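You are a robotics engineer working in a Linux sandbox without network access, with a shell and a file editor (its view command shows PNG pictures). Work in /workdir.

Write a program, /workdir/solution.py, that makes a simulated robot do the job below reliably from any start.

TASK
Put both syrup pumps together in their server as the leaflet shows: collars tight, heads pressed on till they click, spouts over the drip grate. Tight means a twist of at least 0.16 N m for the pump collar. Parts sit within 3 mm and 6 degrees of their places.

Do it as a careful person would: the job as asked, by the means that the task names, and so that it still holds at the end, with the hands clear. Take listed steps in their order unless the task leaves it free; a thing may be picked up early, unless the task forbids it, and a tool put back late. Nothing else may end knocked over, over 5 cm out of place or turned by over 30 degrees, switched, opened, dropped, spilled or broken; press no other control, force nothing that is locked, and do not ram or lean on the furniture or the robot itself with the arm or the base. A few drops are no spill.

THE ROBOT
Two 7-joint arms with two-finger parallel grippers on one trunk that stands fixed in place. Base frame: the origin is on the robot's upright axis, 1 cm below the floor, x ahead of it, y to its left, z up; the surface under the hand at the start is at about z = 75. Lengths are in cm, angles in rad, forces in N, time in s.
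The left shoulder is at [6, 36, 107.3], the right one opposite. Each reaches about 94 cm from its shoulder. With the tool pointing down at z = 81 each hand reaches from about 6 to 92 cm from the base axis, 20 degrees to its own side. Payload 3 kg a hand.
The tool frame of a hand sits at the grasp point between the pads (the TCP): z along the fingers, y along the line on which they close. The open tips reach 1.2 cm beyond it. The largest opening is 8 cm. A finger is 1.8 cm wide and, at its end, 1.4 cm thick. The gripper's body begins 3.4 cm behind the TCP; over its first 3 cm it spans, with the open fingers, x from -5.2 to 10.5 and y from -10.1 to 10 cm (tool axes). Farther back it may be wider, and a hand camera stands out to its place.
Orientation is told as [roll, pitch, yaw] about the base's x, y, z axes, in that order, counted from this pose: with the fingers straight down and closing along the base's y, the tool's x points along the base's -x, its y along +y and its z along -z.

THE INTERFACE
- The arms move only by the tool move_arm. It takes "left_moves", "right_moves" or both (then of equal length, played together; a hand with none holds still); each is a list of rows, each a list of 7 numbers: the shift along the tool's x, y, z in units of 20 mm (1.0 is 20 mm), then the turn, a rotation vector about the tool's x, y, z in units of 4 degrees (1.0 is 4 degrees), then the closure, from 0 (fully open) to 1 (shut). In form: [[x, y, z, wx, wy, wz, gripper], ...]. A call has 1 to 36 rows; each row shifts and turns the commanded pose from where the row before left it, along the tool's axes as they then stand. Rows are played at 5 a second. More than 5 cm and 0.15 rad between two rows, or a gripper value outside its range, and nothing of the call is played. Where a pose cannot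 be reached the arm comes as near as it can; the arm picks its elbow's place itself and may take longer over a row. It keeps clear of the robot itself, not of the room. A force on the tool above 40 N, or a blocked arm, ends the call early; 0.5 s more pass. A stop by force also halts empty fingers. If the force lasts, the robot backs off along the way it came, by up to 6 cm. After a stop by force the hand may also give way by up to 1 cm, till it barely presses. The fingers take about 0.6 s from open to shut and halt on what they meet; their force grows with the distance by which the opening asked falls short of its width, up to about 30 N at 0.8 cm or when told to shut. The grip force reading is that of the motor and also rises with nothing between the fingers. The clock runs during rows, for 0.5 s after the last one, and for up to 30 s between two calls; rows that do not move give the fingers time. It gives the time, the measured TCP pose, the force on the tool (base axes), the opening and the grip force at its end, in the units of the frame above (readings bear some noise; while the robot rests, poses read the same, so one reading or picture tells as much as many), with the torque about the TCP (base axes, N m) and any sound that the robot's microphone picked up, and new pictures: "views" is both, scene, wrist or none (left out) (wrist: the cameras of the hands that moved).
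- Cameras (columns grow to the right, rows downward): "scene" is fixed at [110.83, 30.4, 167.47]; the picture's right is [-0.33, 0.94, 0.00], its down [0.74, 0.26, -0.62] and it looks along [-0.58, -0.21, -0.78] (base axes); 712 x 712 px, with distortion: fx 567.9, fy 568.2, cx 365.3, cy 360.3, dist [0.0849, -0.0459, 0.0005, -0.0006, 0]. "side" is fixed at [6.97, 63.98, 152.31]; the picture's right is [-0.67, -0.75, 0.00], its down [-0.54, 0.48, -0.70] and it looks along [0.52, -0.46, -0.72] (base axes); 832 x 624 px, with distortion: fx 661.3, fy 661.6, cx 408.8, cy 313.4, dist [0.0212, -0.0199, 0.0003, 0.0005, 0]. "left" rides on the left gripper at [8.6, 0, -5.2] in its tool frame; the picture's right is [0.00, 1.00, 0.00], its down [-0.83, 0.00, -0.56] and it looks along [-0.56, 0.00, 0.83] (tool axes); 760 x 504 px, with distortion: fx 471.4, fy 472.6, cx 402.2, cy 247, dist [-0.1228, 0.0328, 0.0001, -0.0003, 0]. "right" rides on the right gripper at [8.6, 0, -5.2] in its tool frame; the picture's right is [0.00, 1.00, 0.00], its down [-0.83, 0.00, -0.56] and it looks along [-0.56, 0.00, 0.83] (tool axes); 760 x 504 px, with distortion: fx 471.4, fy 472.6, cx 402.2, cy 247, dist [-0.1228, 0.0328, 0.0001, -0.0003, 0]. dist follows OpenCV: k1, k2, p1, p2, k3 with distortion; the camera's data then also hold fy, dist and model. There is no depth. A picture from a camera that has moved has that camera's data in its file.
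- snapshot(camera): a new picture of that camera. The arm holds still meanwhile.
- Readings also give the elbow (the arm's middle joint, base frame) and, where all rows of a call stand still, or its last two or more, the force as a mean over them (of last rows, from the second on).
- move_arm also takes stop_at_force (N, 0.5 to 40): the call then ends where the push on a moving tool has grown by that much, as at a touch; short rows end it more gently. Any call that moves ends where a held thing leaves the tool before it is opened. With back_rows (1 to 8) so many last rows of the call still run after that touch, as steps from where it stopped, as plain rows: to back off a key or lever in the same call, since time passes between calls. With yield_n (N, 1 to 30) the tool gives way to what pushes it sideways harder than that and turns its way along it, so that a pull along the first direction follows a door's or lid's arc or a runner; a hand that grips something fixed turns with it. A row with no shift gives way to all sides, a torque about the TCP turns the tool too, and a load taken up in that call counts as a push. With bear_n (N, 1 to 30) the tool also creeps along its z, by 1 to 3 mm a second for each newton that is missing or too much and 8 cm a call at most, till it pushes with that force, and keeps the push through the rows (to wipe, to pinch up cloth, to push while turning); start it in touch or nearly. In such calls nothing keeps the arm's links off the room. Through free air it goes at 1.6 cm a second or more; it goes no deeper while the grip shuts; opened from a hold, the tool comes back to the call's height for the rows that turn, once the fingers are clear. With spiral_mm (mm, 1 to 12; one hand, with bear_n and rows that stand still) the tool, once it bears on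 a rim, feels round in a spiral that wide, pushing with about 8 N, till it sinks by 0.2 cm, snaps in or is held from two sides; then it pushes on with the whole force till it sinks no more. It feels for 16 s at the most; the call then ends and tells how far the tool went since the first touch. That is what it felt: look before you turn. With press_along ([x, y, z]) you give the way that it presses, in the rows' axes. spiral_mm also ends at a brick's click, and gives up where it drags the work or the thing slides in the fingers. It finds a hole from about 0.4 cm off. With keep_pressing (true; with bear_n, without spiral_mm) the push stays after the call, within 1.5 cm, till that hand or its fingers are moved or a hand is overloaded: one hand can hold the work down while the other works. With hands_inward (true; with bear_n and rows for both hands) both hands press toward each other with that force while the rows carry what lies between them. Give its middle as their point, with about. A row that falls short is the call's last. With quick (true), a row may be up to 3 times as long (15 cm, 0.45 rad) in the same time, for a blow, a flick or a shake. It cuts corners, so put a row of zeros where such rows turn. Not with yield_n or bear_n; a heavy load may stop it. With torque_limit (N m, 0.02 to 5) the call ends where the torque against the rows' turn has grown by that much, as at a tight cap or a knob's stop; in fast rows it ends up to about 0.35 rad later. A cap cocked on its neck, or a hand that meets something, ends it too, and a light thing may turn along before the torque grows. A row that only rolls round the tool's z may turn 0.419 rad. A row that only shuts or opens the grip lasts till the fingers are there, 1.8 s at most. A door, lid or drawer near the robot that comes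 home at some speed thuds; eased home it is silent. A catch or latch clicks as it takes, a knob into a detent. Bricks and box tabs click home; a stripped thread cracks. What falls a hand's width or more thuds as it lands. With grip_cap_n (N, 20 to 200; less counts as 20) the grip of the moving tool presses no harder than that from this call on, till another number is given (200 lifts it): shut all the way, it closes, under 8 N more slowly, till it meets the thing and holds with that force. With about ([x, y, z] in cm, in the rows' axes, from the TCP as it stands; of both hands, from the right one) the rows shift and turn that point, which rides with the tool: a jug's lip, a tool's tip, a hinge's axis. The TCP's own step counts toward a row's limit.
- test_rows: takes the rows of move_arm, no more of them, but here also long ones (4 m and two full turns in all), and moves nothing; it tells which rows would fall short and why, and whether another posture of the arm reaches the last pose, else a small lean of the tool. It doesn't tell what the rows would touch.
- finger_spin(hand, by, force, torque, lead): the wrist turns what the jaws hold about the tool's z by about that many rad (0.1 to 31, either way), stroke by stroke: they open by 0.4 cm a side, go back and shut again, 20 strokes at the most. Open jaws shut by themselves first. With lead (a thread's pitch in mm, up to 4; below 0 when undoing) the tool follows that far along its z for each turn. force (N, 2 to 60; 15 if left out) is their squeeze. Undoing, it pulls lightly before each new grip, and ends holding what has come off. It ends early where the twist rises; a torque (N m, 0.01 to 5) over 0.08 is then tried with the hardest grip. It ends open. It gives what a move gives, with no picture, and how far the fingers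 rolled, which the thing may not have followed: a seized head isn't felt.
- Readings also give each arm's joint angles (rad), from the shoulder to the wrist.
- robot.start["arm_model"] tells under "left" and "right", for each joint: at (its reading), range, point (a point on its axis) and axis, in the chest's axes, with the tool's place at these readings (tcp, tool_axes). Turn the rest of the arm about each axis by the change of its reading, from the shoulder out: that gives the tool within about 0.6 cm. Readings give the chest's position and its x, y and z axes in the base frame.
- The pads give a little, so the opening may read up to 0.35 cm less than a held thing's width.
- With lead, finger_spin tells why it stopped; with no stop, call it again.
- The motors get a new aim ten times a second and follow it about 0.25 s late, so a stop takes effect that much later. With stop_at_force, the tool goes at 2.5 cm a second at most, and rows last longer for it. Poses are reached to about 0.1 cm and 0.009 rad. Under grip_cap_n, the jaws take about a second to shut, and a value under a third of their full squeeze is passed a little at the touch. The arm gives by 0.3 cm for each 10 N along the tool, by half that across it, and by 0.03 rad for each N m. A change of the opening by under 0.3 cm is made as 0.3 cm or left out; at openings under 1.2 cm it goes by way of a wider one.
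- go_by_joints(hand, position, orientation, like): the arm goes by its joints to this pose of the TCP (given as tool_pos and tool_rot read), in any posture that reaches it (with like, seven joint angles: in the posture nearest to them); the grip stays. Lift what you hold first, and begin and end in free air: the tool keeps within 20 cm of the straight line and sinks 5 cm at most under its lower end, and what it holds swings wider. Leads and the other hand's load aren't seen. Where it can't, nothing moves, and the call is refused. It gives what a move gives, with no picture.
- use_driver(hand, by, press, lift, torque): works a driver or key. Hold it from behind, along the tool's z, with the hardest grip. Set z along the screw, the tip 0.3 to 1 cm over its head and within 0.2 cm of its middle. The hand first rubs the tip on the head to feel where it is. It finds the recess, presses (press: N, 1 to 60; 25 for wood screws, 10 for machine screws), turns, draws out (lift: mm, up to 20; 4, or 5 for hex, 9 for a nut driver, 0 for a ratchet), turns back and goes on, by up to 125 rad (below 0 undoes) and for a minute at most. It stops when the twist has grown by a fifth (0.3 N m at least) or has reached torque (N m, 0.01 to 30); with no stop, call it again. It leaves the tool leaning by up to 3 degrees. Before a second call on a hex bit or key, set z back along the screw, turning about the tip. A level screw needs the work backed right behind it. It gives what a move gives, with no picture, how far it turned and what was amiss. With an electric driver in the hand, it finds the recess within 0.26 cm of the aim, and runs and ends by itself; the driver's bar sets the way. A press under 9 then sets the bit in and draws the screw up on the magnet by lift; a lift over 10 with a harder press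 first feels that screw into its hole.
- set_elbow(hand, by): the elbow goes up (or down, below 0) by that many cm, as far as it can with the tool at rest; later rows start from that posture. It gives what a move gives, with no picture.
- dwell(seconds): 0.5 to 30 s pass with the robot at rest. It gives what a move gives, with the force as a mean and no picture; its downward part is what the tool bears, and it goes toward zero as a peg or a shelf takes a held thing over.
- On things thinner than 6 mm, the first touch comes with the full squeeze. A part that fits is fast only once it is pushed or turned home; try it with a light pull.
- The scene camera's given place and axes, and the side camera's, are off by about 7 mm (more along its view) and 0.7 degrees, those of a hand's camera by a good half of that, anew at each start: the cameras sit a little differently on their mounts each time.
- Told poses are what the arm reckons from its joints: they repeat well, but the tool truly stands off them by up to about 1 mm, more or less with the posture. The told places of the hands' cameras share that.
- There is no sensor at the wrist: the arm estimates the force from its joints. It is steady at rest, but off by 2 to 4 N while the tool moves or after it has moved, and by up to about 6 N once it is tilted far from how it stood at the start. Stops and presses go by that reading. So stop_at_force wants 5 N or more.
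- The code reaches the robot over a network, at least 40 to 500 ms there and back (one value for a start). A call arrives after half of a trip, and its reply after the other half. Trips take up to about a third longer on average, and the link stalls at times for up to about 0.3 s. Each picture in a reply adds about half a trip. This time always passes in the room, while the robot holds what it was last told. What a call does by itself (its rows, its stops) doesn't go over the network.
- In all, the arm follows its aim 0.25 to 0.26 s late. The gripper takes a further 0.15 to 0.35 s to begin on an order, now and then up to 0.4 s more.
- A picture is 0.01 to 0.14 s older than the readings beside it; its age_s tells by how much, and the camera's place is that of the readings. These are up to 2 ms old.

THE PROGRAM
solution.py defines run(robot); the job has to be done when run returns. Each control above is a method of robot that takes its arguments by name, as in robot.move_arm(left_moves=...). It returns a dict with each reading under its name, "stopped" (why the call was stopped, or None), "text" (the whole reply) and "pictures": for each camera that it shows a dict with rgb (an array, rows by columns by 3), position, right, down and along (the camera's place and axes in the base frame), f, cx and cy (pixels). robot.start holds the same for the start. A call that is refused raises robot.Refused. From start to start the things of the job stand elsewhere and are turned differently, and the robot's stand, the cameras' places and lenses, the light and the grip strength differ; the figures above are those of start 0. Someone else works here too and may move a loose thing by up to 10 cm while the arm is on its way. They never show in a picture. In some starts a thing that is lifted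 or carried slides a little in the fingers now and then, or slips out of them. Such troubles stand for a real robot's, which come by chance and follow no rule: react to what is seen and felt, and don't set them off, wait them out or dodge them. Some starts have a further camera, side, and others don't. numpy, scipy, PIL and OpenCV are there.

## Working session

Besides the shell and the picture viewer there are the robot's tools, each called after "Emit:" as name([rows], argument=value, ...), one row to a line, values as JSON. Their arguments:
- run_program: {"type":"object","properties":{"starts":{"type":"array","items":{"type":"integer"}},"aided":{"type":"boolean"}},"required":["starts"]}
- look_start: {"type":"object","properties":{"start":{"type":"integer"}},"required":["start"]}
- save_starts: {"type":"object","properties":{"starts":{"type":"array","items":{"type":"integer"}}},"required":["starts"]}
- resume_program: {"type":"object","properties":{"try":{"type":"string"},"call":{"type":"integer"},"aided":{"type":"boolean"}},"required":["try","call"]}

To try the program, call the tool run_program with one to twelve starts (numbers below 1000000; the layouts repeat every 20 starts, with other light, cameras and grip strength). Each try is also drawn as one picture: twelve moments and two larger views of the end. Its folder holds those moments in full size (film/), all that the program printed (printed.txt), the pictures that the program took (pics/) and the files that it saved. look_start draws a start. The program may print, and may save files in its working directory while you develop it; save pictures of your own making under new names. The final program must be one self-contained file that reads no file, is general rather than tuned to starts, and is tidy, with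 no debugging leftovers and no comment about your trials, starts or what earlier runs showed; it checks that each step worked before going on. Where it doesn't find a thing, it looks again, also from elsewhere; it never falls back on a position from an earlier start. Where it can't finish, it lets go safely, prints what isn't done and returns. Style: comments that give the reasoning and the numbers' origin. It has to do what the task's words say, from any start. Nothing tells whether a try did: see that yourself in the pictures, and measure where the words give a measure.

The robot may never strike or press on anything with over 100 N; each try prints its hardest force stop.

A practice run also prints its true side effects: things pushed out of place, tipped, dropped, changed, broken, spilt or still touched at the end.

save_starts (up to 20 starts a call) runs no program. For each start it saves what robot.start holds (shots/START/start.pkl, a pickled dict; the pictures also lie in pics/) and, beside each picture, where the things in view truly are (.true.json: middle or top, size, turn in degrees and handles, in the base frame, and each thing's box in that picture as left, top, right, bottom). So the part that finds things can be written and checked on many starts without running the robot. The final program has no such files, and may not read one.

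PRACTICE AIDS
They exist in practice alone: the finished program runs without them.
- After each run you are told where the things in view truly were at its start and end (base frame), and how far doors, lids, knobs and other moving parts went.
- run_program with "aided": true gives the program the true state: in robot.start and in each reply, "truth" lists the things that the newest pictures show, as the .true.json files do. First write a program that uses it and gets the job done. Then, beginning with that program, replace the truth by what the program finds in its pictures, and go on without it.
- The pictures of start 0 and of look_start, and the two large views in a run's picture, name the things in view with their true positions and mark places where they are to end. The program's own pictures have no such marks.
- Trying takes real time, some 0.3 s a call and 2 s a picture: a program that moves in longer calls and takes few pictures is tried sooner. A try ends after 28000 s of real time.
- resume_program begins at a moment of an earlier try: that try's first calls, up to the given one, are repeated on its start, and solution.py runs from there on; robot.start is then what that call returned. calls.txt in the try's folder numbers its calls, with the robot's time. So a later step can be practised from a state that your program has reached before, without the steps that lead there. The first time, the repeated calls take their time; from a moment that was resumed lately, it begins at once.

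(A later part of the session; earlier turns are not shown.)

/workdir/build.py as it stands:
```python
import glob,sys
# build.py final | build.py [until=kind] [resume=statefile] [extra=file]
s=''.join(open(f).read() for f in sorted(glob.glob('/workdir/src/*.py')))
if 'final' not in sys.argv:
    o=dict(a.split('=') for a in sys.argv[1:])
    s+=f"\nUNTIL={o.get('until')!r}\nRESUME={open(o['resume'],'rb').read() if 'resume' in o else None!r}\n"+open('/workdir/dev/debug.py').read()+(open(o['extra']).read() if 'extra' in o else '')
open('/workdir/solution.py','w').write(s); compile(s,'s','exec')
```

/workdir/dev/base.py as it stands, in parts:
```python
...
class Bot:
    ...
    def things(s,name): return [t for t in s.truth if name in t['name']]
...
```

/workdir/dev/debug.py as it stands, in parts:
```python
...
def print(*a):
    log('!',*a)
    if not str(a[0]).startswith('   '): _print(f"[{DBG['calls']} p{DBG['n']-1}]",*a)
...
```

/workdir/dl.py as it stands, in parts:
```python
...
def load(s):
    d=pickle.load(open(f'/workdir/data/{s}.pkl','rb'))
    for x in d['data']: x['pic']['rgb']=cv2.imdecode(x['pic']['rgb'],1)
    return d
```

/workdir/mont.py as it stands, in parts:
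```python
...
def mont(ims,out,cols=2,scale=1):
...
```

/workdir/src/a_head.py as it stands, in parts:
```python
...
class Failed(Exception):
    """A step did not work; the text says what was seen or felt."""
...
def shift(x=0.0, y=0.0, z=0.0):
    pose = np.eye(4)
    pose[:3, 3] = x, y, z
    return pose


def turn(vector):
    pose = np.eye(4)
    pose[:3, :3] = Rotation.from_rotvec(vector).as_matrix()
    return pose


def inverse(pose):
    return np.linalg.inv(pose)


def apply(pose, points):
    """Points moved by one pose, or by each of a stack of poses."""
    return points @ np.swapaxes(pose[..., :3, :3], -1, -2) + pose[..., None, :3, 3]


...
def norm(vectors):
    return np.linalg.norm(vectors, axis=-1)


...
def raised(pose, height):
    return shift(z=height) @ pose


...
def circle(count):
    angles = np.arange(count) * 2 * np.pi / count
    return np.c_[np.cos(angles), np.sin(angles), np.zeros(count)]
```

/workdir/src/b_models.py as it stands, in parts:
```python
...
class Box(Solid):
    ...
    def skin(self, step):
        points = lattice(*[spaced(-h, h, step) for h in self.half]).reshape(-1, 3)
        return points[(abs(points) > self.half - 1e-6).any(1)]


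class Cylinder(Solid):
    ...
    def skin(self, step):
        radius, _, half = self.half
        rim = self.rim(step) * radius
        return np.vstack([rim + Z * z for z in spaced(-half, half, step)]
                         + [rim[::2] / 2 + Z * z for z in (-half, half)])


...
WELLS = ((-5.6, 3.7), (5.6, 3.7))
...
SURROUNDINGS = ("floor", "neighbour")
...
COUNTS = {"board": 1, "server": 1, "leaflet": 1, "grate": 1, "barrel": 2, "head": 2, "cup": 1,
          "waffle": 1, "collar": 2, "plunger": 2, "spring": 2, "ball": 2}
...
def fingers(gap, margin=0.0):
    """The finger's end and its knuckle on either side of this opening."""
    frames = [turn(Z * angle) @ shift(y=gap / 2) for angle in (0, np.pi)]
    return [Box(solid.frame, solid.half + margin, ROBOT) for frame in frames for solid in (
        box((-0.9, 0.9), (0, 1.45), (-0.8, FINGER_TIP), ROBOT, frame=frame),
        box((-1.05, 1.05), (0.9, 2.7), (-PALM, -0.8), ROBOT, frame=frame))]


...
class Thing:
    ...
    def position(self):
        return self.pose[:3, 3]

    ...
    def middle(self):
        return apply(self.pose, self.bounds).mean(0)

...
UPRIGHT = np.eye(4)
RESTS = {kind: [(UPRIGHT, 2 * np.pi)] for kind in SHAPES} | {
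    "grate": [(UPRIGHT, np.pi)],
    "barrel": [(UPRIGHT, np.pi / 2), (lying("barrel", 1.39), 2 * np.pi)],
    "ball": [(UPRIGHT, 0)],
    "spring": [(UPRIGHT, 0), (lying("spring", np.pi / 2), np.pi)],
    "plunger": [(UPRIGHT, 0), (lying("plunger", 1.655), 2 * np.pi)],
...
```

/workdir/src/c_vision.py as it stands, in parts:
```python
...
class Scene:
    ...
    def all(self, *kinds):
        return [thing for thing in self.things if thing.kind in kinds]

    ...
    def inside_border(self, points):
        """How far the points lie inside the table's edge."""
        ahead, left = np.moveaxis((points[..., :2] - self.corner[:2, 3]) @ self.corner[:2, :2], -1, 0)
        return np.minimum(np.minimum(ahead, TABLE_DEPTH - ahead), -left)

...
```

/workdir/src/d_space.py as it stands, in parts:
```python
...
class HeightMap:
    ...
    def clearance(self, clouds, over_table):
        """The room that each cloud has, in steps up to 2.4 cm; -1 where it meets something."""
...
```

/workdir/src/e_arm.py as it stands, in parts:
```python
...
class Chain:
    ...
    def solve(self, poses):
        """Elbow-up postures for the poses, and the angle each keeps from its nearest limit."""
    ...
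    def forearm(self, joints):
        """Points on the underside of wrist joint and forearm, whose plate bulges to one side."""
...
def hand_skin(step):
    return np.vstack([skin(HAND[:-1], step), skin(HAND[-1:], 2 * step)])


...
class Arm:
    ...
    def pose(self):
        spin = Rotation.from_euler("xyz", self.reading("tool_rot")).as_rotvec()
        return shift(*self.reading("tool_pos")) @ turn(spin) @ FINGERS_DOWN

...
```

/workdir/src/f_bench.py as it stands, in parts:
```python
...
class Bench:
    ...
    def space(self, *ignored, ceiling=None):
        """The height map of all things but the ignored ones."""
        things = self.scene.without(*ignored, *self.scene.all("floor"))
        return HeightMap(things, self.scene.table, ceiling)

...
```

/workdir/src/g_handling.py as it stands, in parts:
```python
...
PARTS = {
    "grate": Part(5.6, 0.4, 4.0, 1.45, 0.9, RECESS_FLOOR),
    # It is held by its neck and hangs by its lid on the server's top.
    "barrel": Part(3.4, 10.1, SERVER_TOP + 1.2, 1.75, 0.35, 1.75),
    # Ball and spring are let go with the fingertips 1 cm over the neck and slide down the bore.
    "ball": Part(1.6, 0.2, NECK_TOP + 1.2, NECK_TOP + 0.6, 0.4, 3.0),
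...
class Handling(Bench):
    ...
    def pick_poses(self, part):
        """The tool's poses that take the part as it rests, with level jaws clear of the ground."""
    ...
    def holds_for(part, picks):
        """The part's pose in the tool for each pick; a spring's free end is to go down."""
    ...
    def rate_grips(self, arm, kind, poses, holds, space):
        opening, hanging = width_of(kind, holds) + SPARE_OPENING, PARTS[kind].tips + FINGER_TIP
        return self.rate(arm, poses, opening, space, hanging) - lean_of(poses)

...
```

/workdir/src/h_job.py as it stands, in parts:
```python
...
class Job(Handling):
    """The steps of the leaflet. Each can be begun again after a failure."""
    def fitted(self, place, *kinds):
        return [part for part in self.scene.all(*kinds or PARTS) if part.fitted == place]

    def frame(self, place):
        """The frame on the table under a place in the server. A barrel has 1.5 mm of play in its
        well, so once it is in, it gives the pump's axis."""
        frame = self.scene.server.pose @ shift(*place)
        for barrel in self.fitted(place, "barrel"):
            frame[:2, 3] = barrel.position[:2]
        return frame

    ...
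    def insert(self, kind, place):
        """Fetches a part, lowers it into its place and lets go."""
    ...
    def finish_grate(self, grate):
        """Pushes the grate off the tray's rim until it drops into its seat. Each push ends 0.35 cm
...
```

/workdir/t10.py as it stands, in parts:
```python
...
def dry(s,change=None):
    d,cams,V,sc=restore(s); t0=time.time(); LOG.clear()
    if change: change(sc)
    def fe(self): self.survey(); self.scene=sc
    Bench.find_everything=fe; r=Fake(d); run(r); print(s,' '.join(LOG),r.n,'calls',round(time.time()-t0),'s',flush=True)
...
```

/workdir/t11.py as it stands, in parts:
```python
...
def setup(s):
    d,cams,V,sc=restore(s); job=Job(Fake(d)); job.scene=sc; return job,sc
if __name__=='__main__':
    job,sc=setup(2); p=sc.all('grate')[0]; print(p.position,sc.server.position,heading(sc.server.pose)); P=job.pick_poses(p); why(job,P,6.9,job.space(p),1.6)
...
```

```bash
cd /workdir && cat > t35.py <<'E'
from t11 import *
# dry planning on made-up layouts like the given ones
Z_={'board':((22,33),(-81,-71),(-98,-75)),'server':((21,30),(-54,-44),None),'leaflet':((52,59),(-82,-63),(-93,-83)),'grate':((5,13),(-61,-40),(68,114)),'cup':((12,16),(-109,-106),None),'waffle':((24,28),(-108,-105),None),
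 'barrel':((9,50),(-37,-4),None),'head':((4,48),(-34,-4),None),'collar':((3,51),(-53,-4),None),'plunger':((4,44),(-94,-50),None),'spring':((3.5,43),(-93,-46),None),'ball':((3,43),(-94,-42),None)}
def layout(seed):
    def change(sc):
        rng=np.random.default_rng(seed); U=rng.uniform
        sc.corner=shift(U(20,43),U(38,65))@turn(Z*U(-.1,.1)); C=raised(sc.corner,sc.table)
        while True:
          sc.things=[Thing(k,C) for k in SURROUNDINGS]; pts=np.zeros((1,2)); ok=True; pegs=set()
          for k,(xr,yr,ar) in Z_.items():
            for n in range(COUNTS[k]):
                for _ in range(300):
                    a=U(*ar) if ar else U(0,360)
                    if k=='server': a=rng.choice([-90,-90,90,180,0])+U(-22,22)
                    rest=RESTS[k][1][0] if k in('plunger','spring') and U()<.1 else UPRIGHT
                    t=Thing(k,C@shift(U(*xr),U(*yr))@turn(Z*np.radians(a))@(UPRIGHT if k=='leaflet' else shift(*-Thing(k,rest).middle[:2]))@rest)
                    if k in('plunger','spring','ball') and rest is UPRIGHT and _==0 and U()<.14:
                        t.pose=sc.all('board')[0].pose@shift(4-8*n,{'plunger':6.8,'spring':-.2,'ball':-6.8}[k],.8); break
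                    p=apply(t.pose,skin(t.solids,1.2))[:,:2]
                    from scipy.spatial import cKDTree
                    if cKDTree(pts).query(p)[0].min()>2.3 and sc.inside_border(t.position)>2.5: pts=np.vstack([pts,p]); break
                else: ok=False
                sc.things.append(t)
          if ok: return
    return change
if __name__=='__main__':
    seen=[]
    def pr(*a,**k):
        if a[0][0] not in ' B' and a[0] not in seen and 'anew' not in a[0]: seen.append(a[0]); print('   ',a[0][:110])
    lib.print=pr
    for seed in range(int(sys.argv[1]),int(sys.argv[2])):
        seen.clear(); print('seed',seed,end=' '); dry(seed%20,layout(seed))
E
export OMP_NUM_THREADS=1 OPENBLAS_NUM_THREADS=1; python3 build.py; (python3 t35.py 0 15 > /tmp/a.txt 2>&1 & python3 t35.py 15 30 > /tmp/b.txt 2>&1; wait); cat /tmp/a.txt /tmp/b.txt | cut -c1-200
```

```text
seed 0     grate: no hand has room at the grate
    Stopped: the grate could not be fitted. Not done: grate, barrel, barrel, ball, ball, spring, spring, plunger, 
0 graR0.2 37 calls 19 s
seed 1     ball: no hand can get at the ball
    Stopped: the ball could not be fitted. Not done: ball, spring, spring, plunger, plunger, collar, collar, head,
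1 graL0.4 barL0.0 barL0.0 balL0.0 129 calls 28 s
seed 2 2 graL0.2 barL0.0 barL0.0 balL0.0 balR0.2 sprL0.2 sprR0.2 pluR0.0 pluR0.0 colR0.0 [r17] colR0.0 [l11] heaL0.0 heaR0.0 352 calls 25 s
seed 3 3 graR0.4 barL0.0 barL0.0 balR0.2 balL0.4 sprR0.0 sprR0.2 pluR0.0 pluL0.0 colL0.0 [r17] colL0.6 [r15] heaR0.0 heaR0.4 363 calls 25 s
seed 4 4 barL0.0 barL0.0 graR0.0 graR0.2 graL0.4 barL0.0 barL0.0 barL0.6 balR0.0 balL0.4 sprL0.0 sprR0.0 pluR0.0 pluR0.2 colL0.0 [l9] colL0.4 [l12] heaL0.0 heaL0.2 424 calls 50 s
seed 5 5 pluR0.0 graL0.4 barL0.0 barL0.0 balR0.4 balR0.0 sprR0.4 sprR0.8 pluL0.0 pluR0.0 colL0.0 [l10] colL0.0 [l14] heaL0.2 heaL0.4 360 calls 35 s
seed 6     ball: no hand can get at the ball
    Stopped: the ball could not be fitted. Not done: ball, spring, spring, plunger, plunger, collar, collar, head,
6 graR0.2 barL0.0 barL0.0 balL0.0 121 calls 26 s
seed 7     grate: no hand has room at the grate
    Stopped: the grate could not be fitted. Not done: grate, barrel, barrel, ball, ball, spring, spring, plunger, 
7 graL0.2 41 calls 18 s
seed 8 8 graL0.2 barL0.0 barL0.0 balR0.0 balR0.0 sprL0.0 sprL0.2 pluL0.0 pluL0.0 colL0.0 [l18] colL0.2 [l17] heaL0.0 heaL0.2 366 calls 26 s
seed 9 9 graR0.2 barL0.0 barL0.0 balL0.0 balL0.0 sprR0.0 sprR0.2 pluR0.0 pluR0.2 colR0.0 [r11] colL0.0 [r7] heaR0.0 heaL0.4 359 calls 26 s
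seed 10     grate: no hand has room at the grate
    Stopped: the grate could not be fitted. Not done: grate, barrel, barrel, ball, ball, spring, spring, plunger, 
10 pluR0.0 graR0.2 53 calls 22 s
seed 11 11 graL0.2 barL0.0 barL0.0 balL0.2 balR0.2 sprL0.0 sprR0.0 pluR0.0 pluL0.0 colL0.0 [l14] colR0.6 [l17] heaR0.0 heaL0.4 357 calls 27 s
seed 12 12 graR0.2 barL0.0 barR0.0 balL0.0 balL0.2 sprR0.0 sprR0.6 pluR0.0 pluL0.6 colR0.0 [l17] colL0.2 [l15] heaL0.0 heaL0.2 361 calls 26 s
seed 13 13 graL0.2 barL0.0 barL0.0 balL0.0 balL0.0 sprL0.0 sprL0.0 pluL0.0 pluR0.2 colL0.0 [l12] colL0.4 [l14] heaL0.0 heaL0.2 336 calls 26 s
seed 14 14 graL0.2 barL0.2 barL0.2 balR0.0 balR0.4 sprR0.0 sprL0.0 pluR0.0 pluL0.5 colL0.0 [l10] colR0.2 [r9] heaL0.0 heaL0.2 355 calls 26 s
seed 15 15 graL0.4 sprR0.0 barL0.0 barL0.0 balR0.0 balR0.0 sprR0.0 sprL0.0 pluR0.2 pluR0.9 colL0.0 [l18] colL0.4 [l15] heaL0.0 heaL0.2 369 calls 40 s
seed 16     plunger: no hand can get at the plunger
    Stopped: the plunger could not be fitted. Not done: plunger, collar, collar, head, head.
16 graL0.4 barL0.0 barL0.0 balL0.4 balL0.6 sprR0.0 sprR0.4 pluL0.4 200 calls 31 s
seed 17 17 graR0.6 barR0.0 barR0.0 barL0.0 balL0.2 balL0.0 sprR0.2 sprR0.2 pluR0.2 pluL0.9 colL0.2 [r7] colL0.8 [r14] heaR0.0 heaL0.2 368 calls 44 s
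seed 18 18 graR0.2 barL0.0 barL0.0 barL0.0 balL0.0 balL0.0 sprL0.0 sprL0.0 pluR0.0 pluL0.6 colL0.0 [r18] colL0.0 [r16] heaL0.0 heaL0.2 364 calls 61 s
seed 19 19 graL0.4 barL0.0 barL0.0 barL0.0 balL0.0 balR0.0 sprR0.2 sprR0.2 pluL0.0 pluL0.2 colL0.2 [l17] colR0.0 [l18] heaL0.4 heaL0.2 377 calls 40 s
seed 20 0 graR0.2 barL0.0 barL0.0 barL0.0 balL0.4 balL0.2 sprL0.4 pluL0.6 sprL0.8 pluR0.0 pluR0.0 colR0.2 [l17] colL0.2 [l17] heaL0.0 heaL0.0 373 calls 50 s
seed 21     collar: no hand can get at the collar
    Stopped: the collar could not be fitted. Not done: collar, head, head.
1 graR0.4 barL0.0 barL0.0 balL0.0 balR0.0 sprR0.0 sprL0.0 pluL0.0 pluR0.0 colL0.0 [l12] 257 calls 41 s
seed 22 2 graR0.4 barL0.0 barR0.0 barL0.0 balR0.2 balL0.2 sprR0.8 sprR0.4 pluL0.0 pluL0.8 colL0.0 [r17] colR0.4 [l18] heaR0.0 heaR0.0 384 calls 48 s
seed 23 3 graR0.4 barL0.0 barL0.0 balR0.0 balR0.0 sprR0.0 sprR0.6 pluL0.0 pluL0.4 colL0.2 [l14] colL0.4 [l15] heaL0.0 heaL0.2 347 calls 27 s
seed 24 4 graR0.8 barL0.0 barR0.2 balR0.2 balR0.2 sprR0.0 sprR0.2 pluL0.0 pluL0.4 colL0.0 [r13] colR0.0 [r14] heaR0.0 heaL0.0 357 calls 27 s
seed 25     grate: no hand can get at the grate
    Stopped: the grate could not be fitted. Not done: grate, barrel, barrel, ball, ball, spring, spring, plunger, 
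5  23 calls 14 s
seed 26 6 graR0.4 barL0.0 barL0.0 balR0.0 balR0.6 sprL0.0 sprR0.6 pluR0.0 pluR0.4 colR0.0 [r17] colL0.0 [l17] heaL0.0 heaR0.0 355 calls 26 s
seed 27 7 graL0.2 barL0.0 barL0.0 balL0.0 balL0.2 sprR0.0 sprR0.0 pluR0.0 pluL0.0 colR0.0 [r17] colR0.0 [r10] heaL0.0 heaL0.2 356 calls 26 s
seed 28     plunger: no hand can get at the plunger
    Stopped: the plunger could not be fitted. Not done: plunger, collar, collar, head, head.
8 graR0.4 barL0.0 barL0.4 balL0.2 balR0.8 sprL0.4 sprR0.2 pluR0.4 203 calls 36 s
seed 29 9 graL0.4 barL0.0 barR0.6 balL0.0 balL0.0 sprL0.0 sprL0.0 pluR0.0 pluR0.4 colL0.0 [l16] colL0.0 [l17] heaL0.0 heaL0.2 355 calls 28 s
```

```bash
cd /workdir && cat > t37.py <<'E'
from t35 import *
def plan_img(sc,title,k=3.2):
    im=np.full((int(110*k),int(150*k),3),255,np.uint8); f=lambda p:(int((75-p[1])*k),int((112-p[0])*k))
    col=dict(ball=(255,0,0),spring=(255,0,255),plunger=(0,140,0),collar=(0,160,200),head=(0,0,255))
    for t in sc.things:
        if t.kind=='floor': continue
        for s in t.solids: cv2.polylines(im,[cv2.convexHull(np.array([f(p) for p in apply(t.pose@s.frame,s.skin(.5))]))],True,col.get(t.kind,(0,0,0)))
    cv2.polylines(im,[np.array([f(p) for p in apply(sc.corner,np.array([[0,-150,0],[0,0,0],[70,0,0],[70,-150,0.]]))])],False,(150,150,150))
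    for y in(-36,36): cv2.circle(im,f((6,y)),int(6*k),(0,0,0),2)
    cv2.putText(im,title,(5,18),0,.6,(0,0,200),2); return im
if __name__=='__main__':
    ims=[]
    for a in sys.argv[1:]:
        seed=int(a.split(':')[0].lstrip('L')); job,sc=setup(seed%20)
        if a[0]!='L': layout(seed)(sc)
        ims.append(plan_img(sc,a))
    mont(ims,'v/a.png',3,1)
E
python3 t37.py 0:sweep 7:sweep 10:sweep 1:ball 6:ball 16:plunger 21:collar 25:grate 28:plunger
```

```text
(no output)
```

View /workdir/v/a.png

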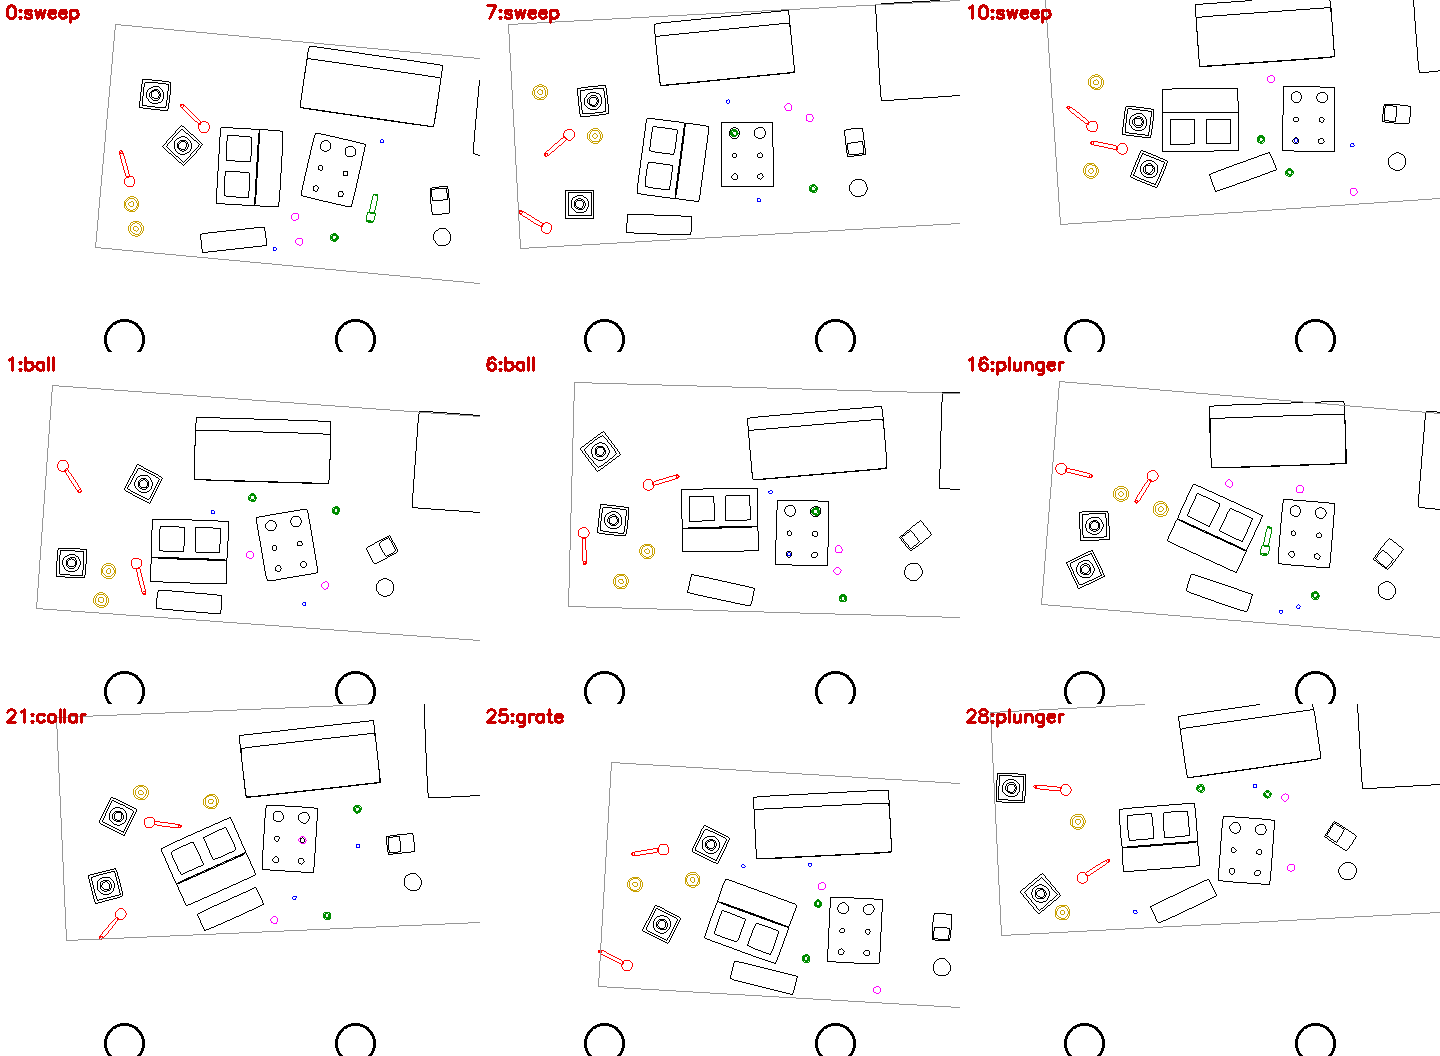

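```bash
cd /workdir && python3 t37.py L0 L1 L3 L4 L5 L6 L7 L8 L9 L10 L11 L13 L15 L17 L18 && cat > t32.py <<'E'
from t35 import *
s0=Job.sweep
def sw(s,g,p,w,h): print('sweep',np.array(p)[0],w); s0(s,g,p,w,h)
Job.sweep=sw
c0=Job.complete
def comp(s,k,p):
    if k!='grate': raise Failed('x')
    try: s.insert(k,p); s.finish_grate(*s.fitted(p,k))
    except Failed as f: print(f)
Job.complete=comp
for seed in (0,7,10): dry(seed%20,layout(seed))
E
python3 t32.py | cut -c1-120
```

```text
sweep [9.65 0.   0.  ] [-9.   -0.   -0.63]
no hand has room at the grate
Stopped: x. Not done: barrel, barrel, ball, ball, spring, spring, plunger, plunger, collar, collar, head, head.
0 graR0.2 37 calls 4 s
sweep [9.65 0.   0.  ] [-9.   -0.   -0.63]
no hand has room at the grate
Stopped: x. Not done: barrel, barrel, ball, ball, spring, spring, plunger, plunger, collar, collar, head, head.
7 graL0.2 41 calls 4 s
sweep [-9.65 -0.   -0.  ] [ 9.   -0.   -0.63]
no hand has room at the grate
Stopped: x. Not done: barrel, barrel, ball, ball, spring, spring, plunger, plunger, collar, collar, head, head.
10 pluR0.0 graR0.2 53 calls 9 s
```

View /workdir/v/a.png

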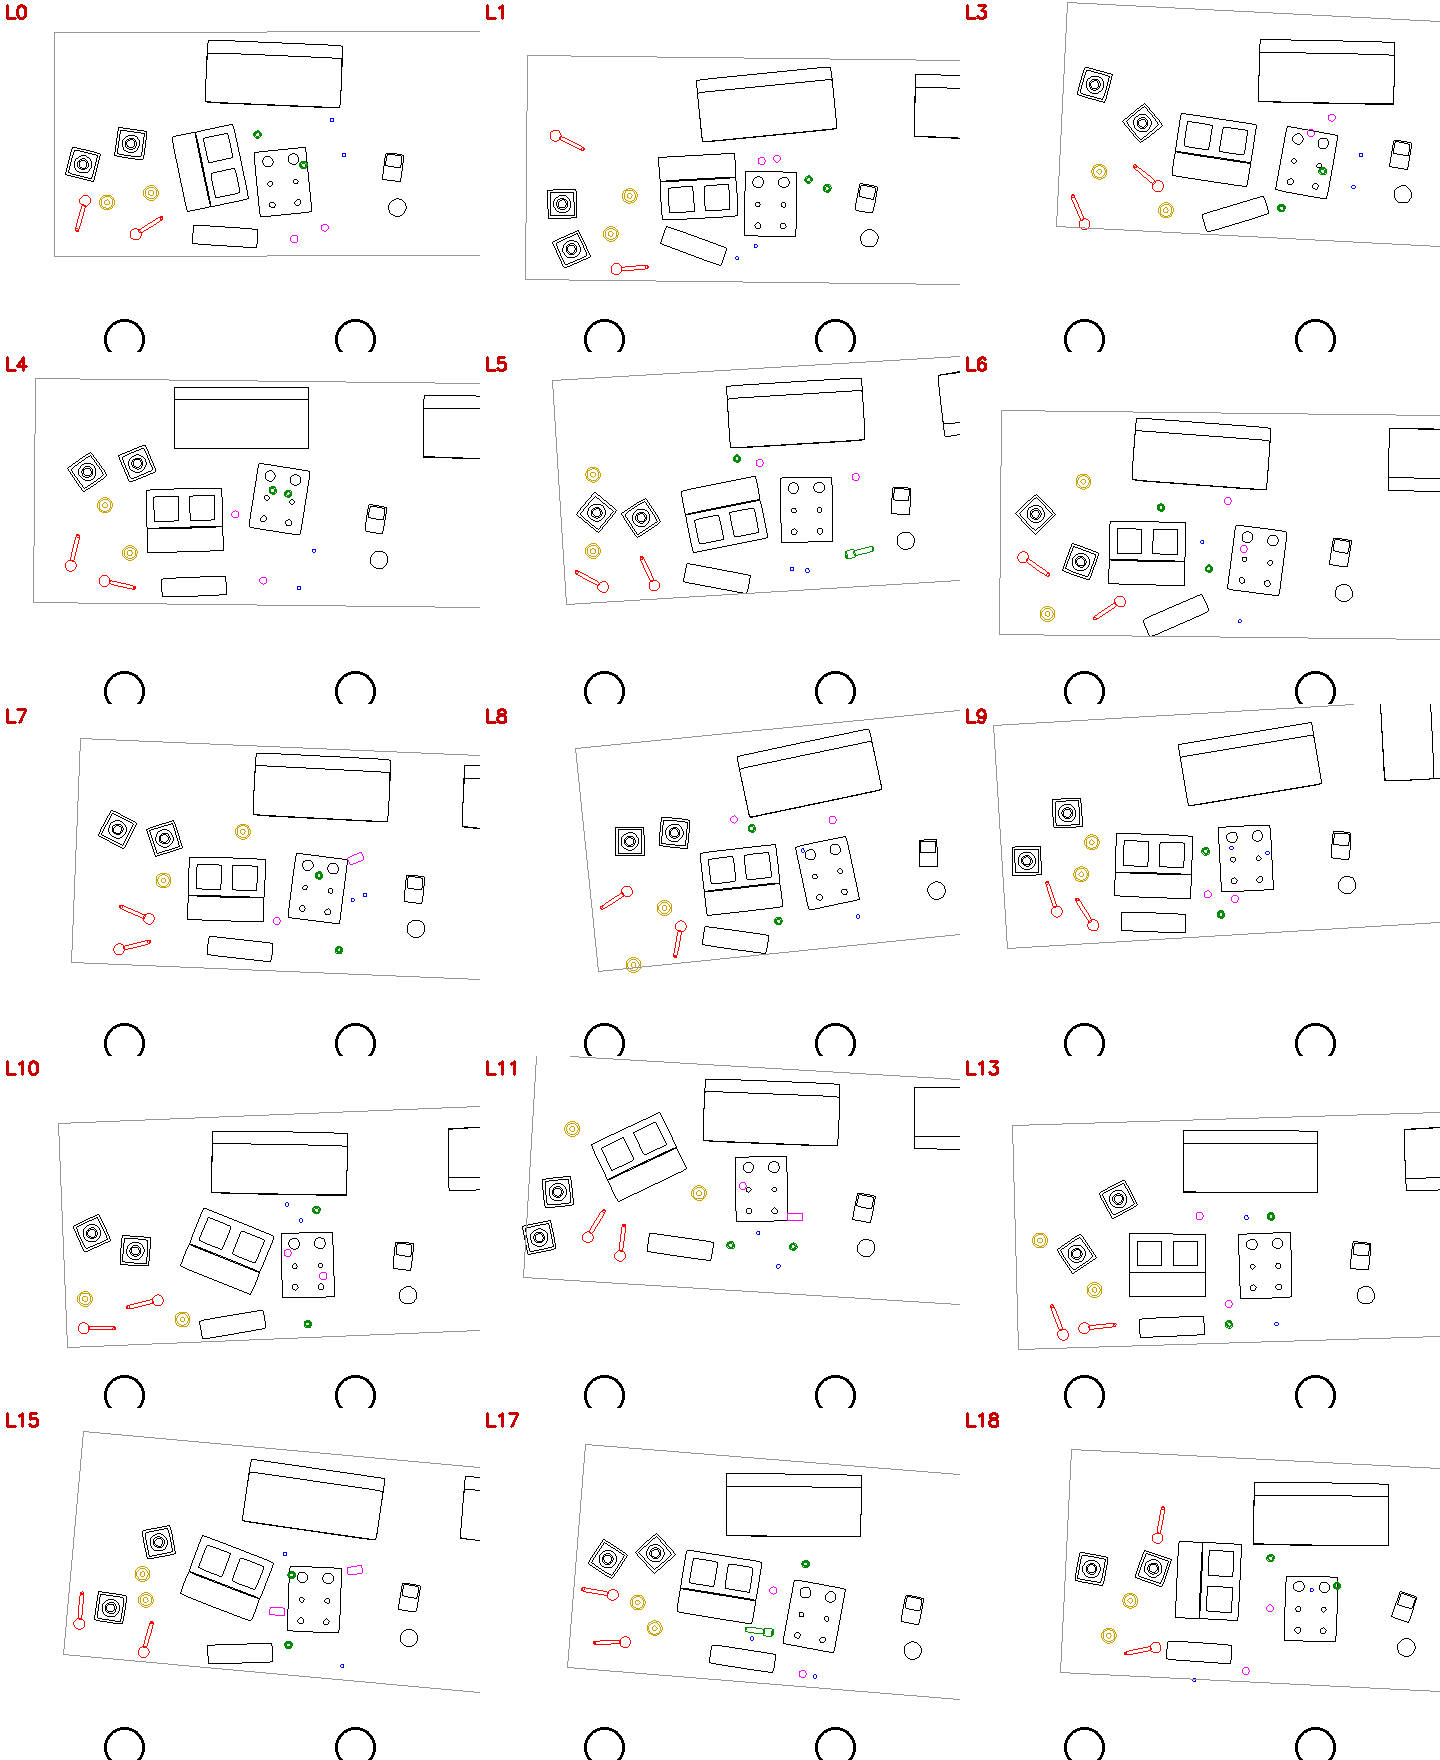

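```bash
cd /workdir && cat > t38.py <<'E'
from t35 import *
# why is there no plan: seed:kind
def stage(seed,kind):
    job,sc=setup(seed%20); layout(seed)(sc); K=list(PARTS); done=K[:K.index(kind)]
    sc.things=[t for t in sc.things if t.kind not in PARTS or t.kind==kind]+[Thing(k,raised(job.frame(w),PARTS[k].seat),fitted=w) for w in WELLS for k in done if k!='grate']
    return job,sc
if __name__=='__main__':
  for a in sys.argv[1:]:
    seed,kind=a.split(':'); job,sc=stage(int(seed),kind)
    for p in sc.all(kind):
        P=job.pick_poses(p); sp=job.space(*sc.all(kind)); H=job.holds_for(p,P); o=[]
        h=sp.clearance(apply(P,hand_skin(.9)),.6); t=sp.clearance(apply(P,skin(fingers(PARTS[kind].width+1.3),.45)),.1)
        for arm in job.arms:
            q,sl=arm.chain.solve(P); f=sp.clearance(arm.chain.forearm(q),.6); r=np.isfinite(job.rate_grips(arm,kind,P,H,sp)); k=sl>.06
            o.append(f'{arm.hand[0]}: ik {k.sum()} +hand0 {(k&(h>=0)).sum()} +hand {(k&(h>=.4)).sum()} +fore {(k&(h>=.4)&(f>=.4)).sum()} +tips {(k&(h>=.4)&(f>=.4)&(t>=0)).sum()} all {r.sum()}')
        print(a,p.middle[:2].round(),len(P),'room',((h>=.4)&(t>=0)).sum(),*o)
E
python3 t38.py 1:ball 6:ball 16:plunger 21:collar 25:grate 28:plunger
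```

```text
1:ball [ 33. -20.] 216 room 168 l: ik 148 +hand0 125 +hand 125 +fore 125 +tips 125 all 120 r: ik 111 +hand0 87 +hand 87 +fore 87 +tips 87 all 82
1:ball [62.  9.] 216 room 0 l: ik 168 +hand0 0 +hand 0 +fore 0 +tips 0 all 0 r: ik 144 +hand0 0 +hand 0 +fore 0 +tips 0 all 0
6:ball [ 68. -16.] 216 room 0 l: ik 61 +hand0 0 +hand 0 +fore 0 +tips 0 all 0 r: ik 158 +hand0 0 +hand 0 +fore 0 +tips 0 all 0
6:ball [ 49. -22.] 216 room 165 l: ik 141 +hand0 126 +hand 123 +fore 123 +tips 123 all 123 r: ik 150 +hand0 117 +hand 113 +fore 113 +tips 113 all 112
16:plunger [ 36. -36.] 216 room 216 l: ik 37 +hand0 37 +hand 37 +fore 37 +tips 37 all 31 r: ik 111 +hand0 111 +hand 111 +fore 111 +tips 111 all 96
16:plunger [ 53. -21.] 19 room 0 l: ik 10 +hand0 0 +hand 0 +fore 0 +tips 0 all 0 r: ik 14 +hand0 0 +hand 0 +fore 0 +tips 0 all 0
21:collar [84. 31.] 216 room 168 l: ik 105 +hand0 85 +hand 85 +fore 69 +tips 69 all 69 r: ik 0 +hand0 0 +hand 0 +fore 0 +tips 0 all 0
21:collar [82.  9.] 216 room 26 l: ik 76 +hand0 4 +hand 0 +fore 0 +tips 0 all 0 r: ik 10 +hand0 0 +hand 0 +fore 0 +tips 0 all 0
25:grate [ 26. -14.] 38 room 8 l: ik 15 +hand0 2 +hand 1 +fore 1 +tips 1 all 0 r: ik 14 +hand0 0 +hand 0 +fore 0 +tips 0 all 0
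28:plunger [86. -0.] 216 room 27 l: ik 16 +hand0 0 +hand 0 +fore 0 +tips 0 all 0 r: ik 16 +hand0 0 +hand 0 +fore 0 +tips 0 all 0
28:plunger [ 84. -21.] 216 room 204 l: ik 0 +hand0 0 +hand 0 +fore 0 +tips 0 all 0 r: ik 107 +hand0 107 +hand 107 +fore 107 +tips 107 all 103
```

```bash
cd /workdir && cat > t36.py <<'E'
from t11 import *
im=np.full((560,960,3),255,np.uint8); f=lambda p:(int(-p[1]*8),int(560-p[0]*8)); col=dict(ball=(255,0,0),spring=(255,0,255),plunger=(0,140,0),collar=(0,160,200),head=(0,0,255),barrel=(0,0,0),server=(128,128,128),board=(255,200,0),grate=(0,255,0))
D={}
for s in range(20):
    r=pickle.load(open(f'data/sv{s}.pkl','rb')); T=[Thing(*t) for t in r['things']]; B=inverse(r['border'])
    sv=[t for t in T if t.kind=='server'][0]; lf=[t for t in T if t.kind=='leaflet']; lf=max(lf,key=lambda t:t.position[1])
    for t in T:
        if t.kind in col: cv2.circle(im,f(apply(B,t.middle)[0]),9 if t.kind in('server','board') else 4,col[t.kind],-1)
        if t.kind in ('ball','spring','plunger','collar','head'):
            for n,o in (('server',sv),('leaflet',lf)): D.setdefault((n,t.kind),[]).append(norm(apply(o.pose,skin(o.solids,.4))[:,:2]-(t.middle if t.lies else t.position)[:2]).min())
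cv2.imwrite('v/a.png',im)
for k in sorted(D): print(k,np.sort(D[k])[:9].round(1))
E
python3 t36.py
```

```text
('leaflet', 'ball') [ 3.3  4.   7.4  7.8  8.2  8.4 13.1 13.6 14.1]
('leaflet', 'collar') [ 6.2 15.2 16.5 18.1 28.  28.4 29.6 30.9 31.9]
('leaflet', 'head') [30.  37.6 38.2 38.4 40.  40.3 40.4 41.2 41.8]
('leaflet', 'plunger') [3.5 3.6 4.3 4.9 5.2 6.6 7.5 7.9 8. ]
('leaflet', 'spring') [4.4 4.6 4.6 4.9 5.  5.3 6.2 7.4 7.5]
('server', 'ball') [ 4.6  4.6  5.4  7.5  8.3  8.7  9.7  9.8 10.8]
('server', 'collar') [5.6 6.4 7.7 7.8 7.9 8.  8.  8.5 8.6]
('server', 'head') [ 5.5  5.6  6.5  6.8  9.  11.4 11.4 12.1 12.9]
('server', 'plunger') [3.3 3.5 3.8 4.3 4.4 4.7 4.8 5.1 5.9]
('server', 'spring') [4.1 4.3 4.4 4.6 5.  5.3 5.4 5.8 5.9]
```

View /workdir/v/a.png

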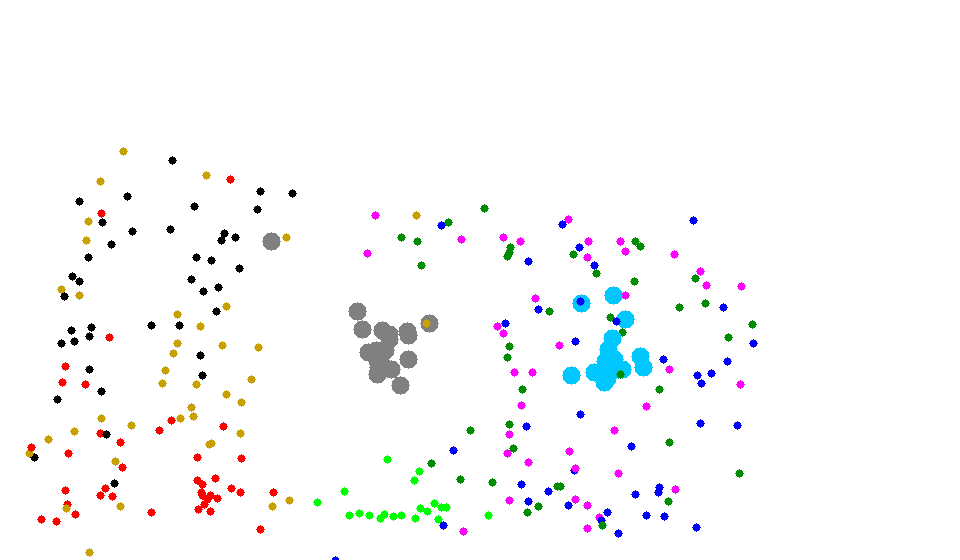

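```bash
cd /workdir && python3 - <<'E'
s=open('t35.py').read()
s=s.replace("""                    if cKDTree(pts)""","""                    l=apply(inverse(C),t.middle)[0,:2]; c,r={'collar':((22,-24),33),'head':((15,-22),27),'barrel':((33,-20),25)}.get(k,((25,-69),29))
                    if k in PARTS and k!='grate' and (norm(l-c)>r or SV.query(p)[0].min()<(2.2 if k in('plunger','barrel') else 3)): continue
                    if k=='server': SV=cKDTree(p)
                    if cKDTree(pts)""")
s=s.replace("'grate':((5,13),(-61,-40),(68,114))","'grate':((5,10),(-61,-40),(70,110))")
open('t35.py','w').write(s)
E
cat > t39.py <<'E'
from t38 import *
for seed in range(int(sys.argv[1]),int(sys.argv[2])):
  for kind in PARTS:
    job,sc=stage(seed,kind); sp=job.space(*sc.all(kind))
    for p in sc.all(kind):
        P=job.pick_poses(p); H=job.holds_for(p,P)
        if not any(np.isfinite(job.rate_grips(a,kind,P,H,sp)).any() for a in job.arms): print(f"{seed}:{kind}{':lies'*int(p.lies)}",end=' ',flush=True)
E
sed -i 's/job,sc=setup(seed%20); layout(seed)(sc); K=/job,sc=JS; layout(seed)(sc); K=/; s/^def stage/JS=setup(0)\ndef stage/; s/seed,kind=a.split(.:.)/seed,kind=a.split(":")[:2]/' t38.py
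export OMP_NUM_THREADS=1 OPENBLAS_NUM_THREADS=1; time (python3 t39.py 0 100 > /tmp/a.txt 2>&1 & python3 t39.py 100 200 > /tmp/b.txt 2>&1; wait); cat /tmp/a.txt /tmp/b.txt | cut -c1-1500
```

```text
3:spring:lies 13:ball 20:ball 21:collar 25:grate 25:ball 25:head 31:ball 46:collar 47:head 55:collar 56:ball 57:spring 68:grate 70:plunger:lies 77:collar 92:head 94:ball 96:collar 101:plunger:lies 101:collar 108:ball 114:grate 115:plunger 122:collar 127:head 138:ball 144:collar 146:grate 147:grate 150:grate 166:collar 172:grate 194:grate 196:collar 196:collar 
real	4m31.447s
user	8m48.502s
sys	0m3.805s
```

```bash
cd /workdir && L=$(cat /tmp/a.txt /tmp/b.txt | tr ' ' '\n' | uniq | tr '\n' ' '); echo $L > hard.txt; python3 t38.py $L | grep -E 'all 0 r.*all 0' | sed 's/+hand0/h0/g; s/+hand/h/g; s/+fore/f/g; s/+tips/t/g; s/ all 0//g'; sed -i 's/k=3.2/k=2.2/; s/mont(ims,.v\/a.png.,3,1)/mont(ims,"v\/a.png",6,1)/; s/a\[0\]!=.L.: layout/a[0]!="L": layout/; s/setup(seed%20)/setup(seed%20 if a[0]=="L" else 0)/' t37.py; python3 t37.py $L
```

```text
3:spring:lies [62.  0.] 78 room 0 l: ik 44 h0 0 h 0 f 0 t 0 r: ik 65 h0 0 h 0 f 0 t 0
13:ball [84. 16.] 216 room 11 l: ik 72 h0 0 h 0 f 0 t 0 r: ik 0 h0 0 h 0 f 0 t 0
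20:ball [ 63. -13.] 216 room 0 l: ik 127 h0 2 h 0 f 0 t 0 r: ik 169 h0 2 h 0 f 0 t 0
21:collar [82.  9.] 216 room 26 l: ik 76 h0 4 h 0 f 0 t 0 r: ik 10 h0 0 h 0 f 0 t 0
25:grate [27. -9.] 38 room 0 l: ik 18 h0 0 h 0 f 0 t 0 r: ik 18 h0 0 h 0 f 0 t 0
25:ball [ 32. -21.] 216 room 6 l: ik 135 h0 0 h 0 f 0 t 0 r: ik 113 h0 2 h 2 f 2 t 2
25:head [50.  6.] 75 room 0 l: ik 40 h0 0 h 0 f 0 t 0 r: ik 61 h0 0 h 0 f 0 t 0
31:ball [85. -6.] 216 room 14 l: ik 0 h0 0 h 0 f 0 t 0 r: ik 34 h0 0 h 0 f 0 t 0
46:collar [88. 10.] 216 room 151 l: ik 16 h0 1 h 1 f 0 t 0 r: ik 0 h0 0 h 0 f 0 t 0
47:head [56. 29.] 75 room 2 l: ik 40 h0 0 h 0 f 0 t 0 r: ik 36 h0 3 h 0 f 0 t 0
55:collar [86. 20.] 216 room 62 l: ik 62 h0 7 h 4 f 0 t 0 r: ik 0 h0 0 h 0 f 0 t 0
56:ball [ 81. -16.] 216 room 4 l: ik 0 h0 0 h 0 f 0 t 0 r: ik 110 h0 0 h 0 f 0 t 0
57:spring [78.  4.] 216 room 8 l: ik 108 h0 0 h 0 f 0 t 0 r: ik 62 h0 0 h 0 f 0 t 0
68:grate [38.  9.] 38 room 0 l: ik 28 h0 0 h 0 f 0 t 0 r: ik 25 h0 0 h 0 f 0 t 0
70:plunger:lies [ 65. -37.] 19 room 0 l: ik 0 h0 0 h 0 f 0 t 0 r: ik 18 h0 1 h 0 f 0 t 0
77:collar [80. 10.] 216 room 20 l: ik 105 h0 4 h 4 f 0 t 0 r: ik 11 h0 0 h 0 f 0 t 0
92:head [68.  8.] 76 room 0 l: ik 54 h0 0 h 0 f 0 t 0 r: ik 63 h0 1 h 0 f 0 t 0
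94:ball [71. -0.] 216 room 0 l: ik 132 h0 0 h 0 f 0 t 0 r: ik 132 h0 0 h 0 f 0 t 0
96:collar [77.  9.] 216 room 3 l: ik 122 h0 4 h 1 f 1 t 1 r: ik 34 h0 0 h 0 f 0 t 0
101:plunger:lies [ 85. -17.] 19 room 0 l: ik 0 h0 0 h 0 f 0 t 0 r: ik 0 h0 0 h 0 f 0 t 0
101:collar [93. 20.] 216 room 168 l: ik 8 h0 3 h 3 f 0 t 0 r: ik 0 h0 0 h 0 f 0 t 0
108:ball [76.  3.] 216 room 1 l: ik 113 h0 0 h 0 f 0 t 0 r: ik 73 h0 0 h 0 f 0 t 0
114:grate [42. -9.] 38 room 0 l: ik 26 h0 0 h 0 f 0 t 0 r: ik 29 h0 0 h 0 f 0 t 0
115:plunger [80.  2.] 216 room 39 l: ik 68 h0 4 h 0 f 0 t 0 r: ik 56 h0 3 h 0 f 0 t 0
122:collar [88.  2.] 216 room 82 l: ik 5 h0 2 h 2 f 0 t 0 r: ik 0 h0 0 h 0 f 0 t 0
127:head [54. 14.] 75 room 0 l: ik 45 h0 1 h 0 f 0 t 0 r: ik 67 h0 1 h 0 f 0 t 0
138:ball [75. -2.] 216 room 0 l: ik 105 h0 0 h 0 f 0 t 0 r: ik 119 h0 0 h 0 f 0 t 0
144:collar [80. -8.] 216 room 59 l: ik 18 h0 0 h 0 f 0 t 0 r: ik 101 h0 22 h 15 f 7 t 7
146:grate [44.  5.] 38 room 0 l: ik 31 h0 1 h 0 f 0 t 0 r: ik 24 h0 0 h 0 f 0 t 0
147:grate [49. 16.] 38 room 0 l: ik 31 h0 1 h 0 f 0 t 0 r: ik 17 h0 0 h 0 f 0 t 0
150:grate [28. 19.] 38 room 10 l: ik 19 h0 6 h 5 f 5 t 5 r: ik 11 h0 0 h 0 f 0 t 0
166:collar [87.  2.] 216 room 11 l: ik 12 h0 0 h 0 f 0 t 0 r: ik 2 h0 0 h 0 f 0 t 0
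172:grate [32. 16.] 38 room 0 l: ik 18 h0 0 h 0 f 0 t 0 r: ik 14 h0 0 h 0 f 0 t 0
194:grate [46. 13.] 38 room 0 l: ik 29 h0 0 h 0 f 0 t 0 r: ik 28 h0 0 h 0 f 0 t 0
196:collar [89. 19.] 216 room 64 l: ik 29 h0 0 h 0 f 0 t 0 r: ik 0 h0 0 h 0 f 0 t 0
196:collar [92. 26.] 216 room 162 l: ik 15 h0 4 h 3 f 0 t 0 r: ik 0 h0 0 h 0 f 0 t 0
```

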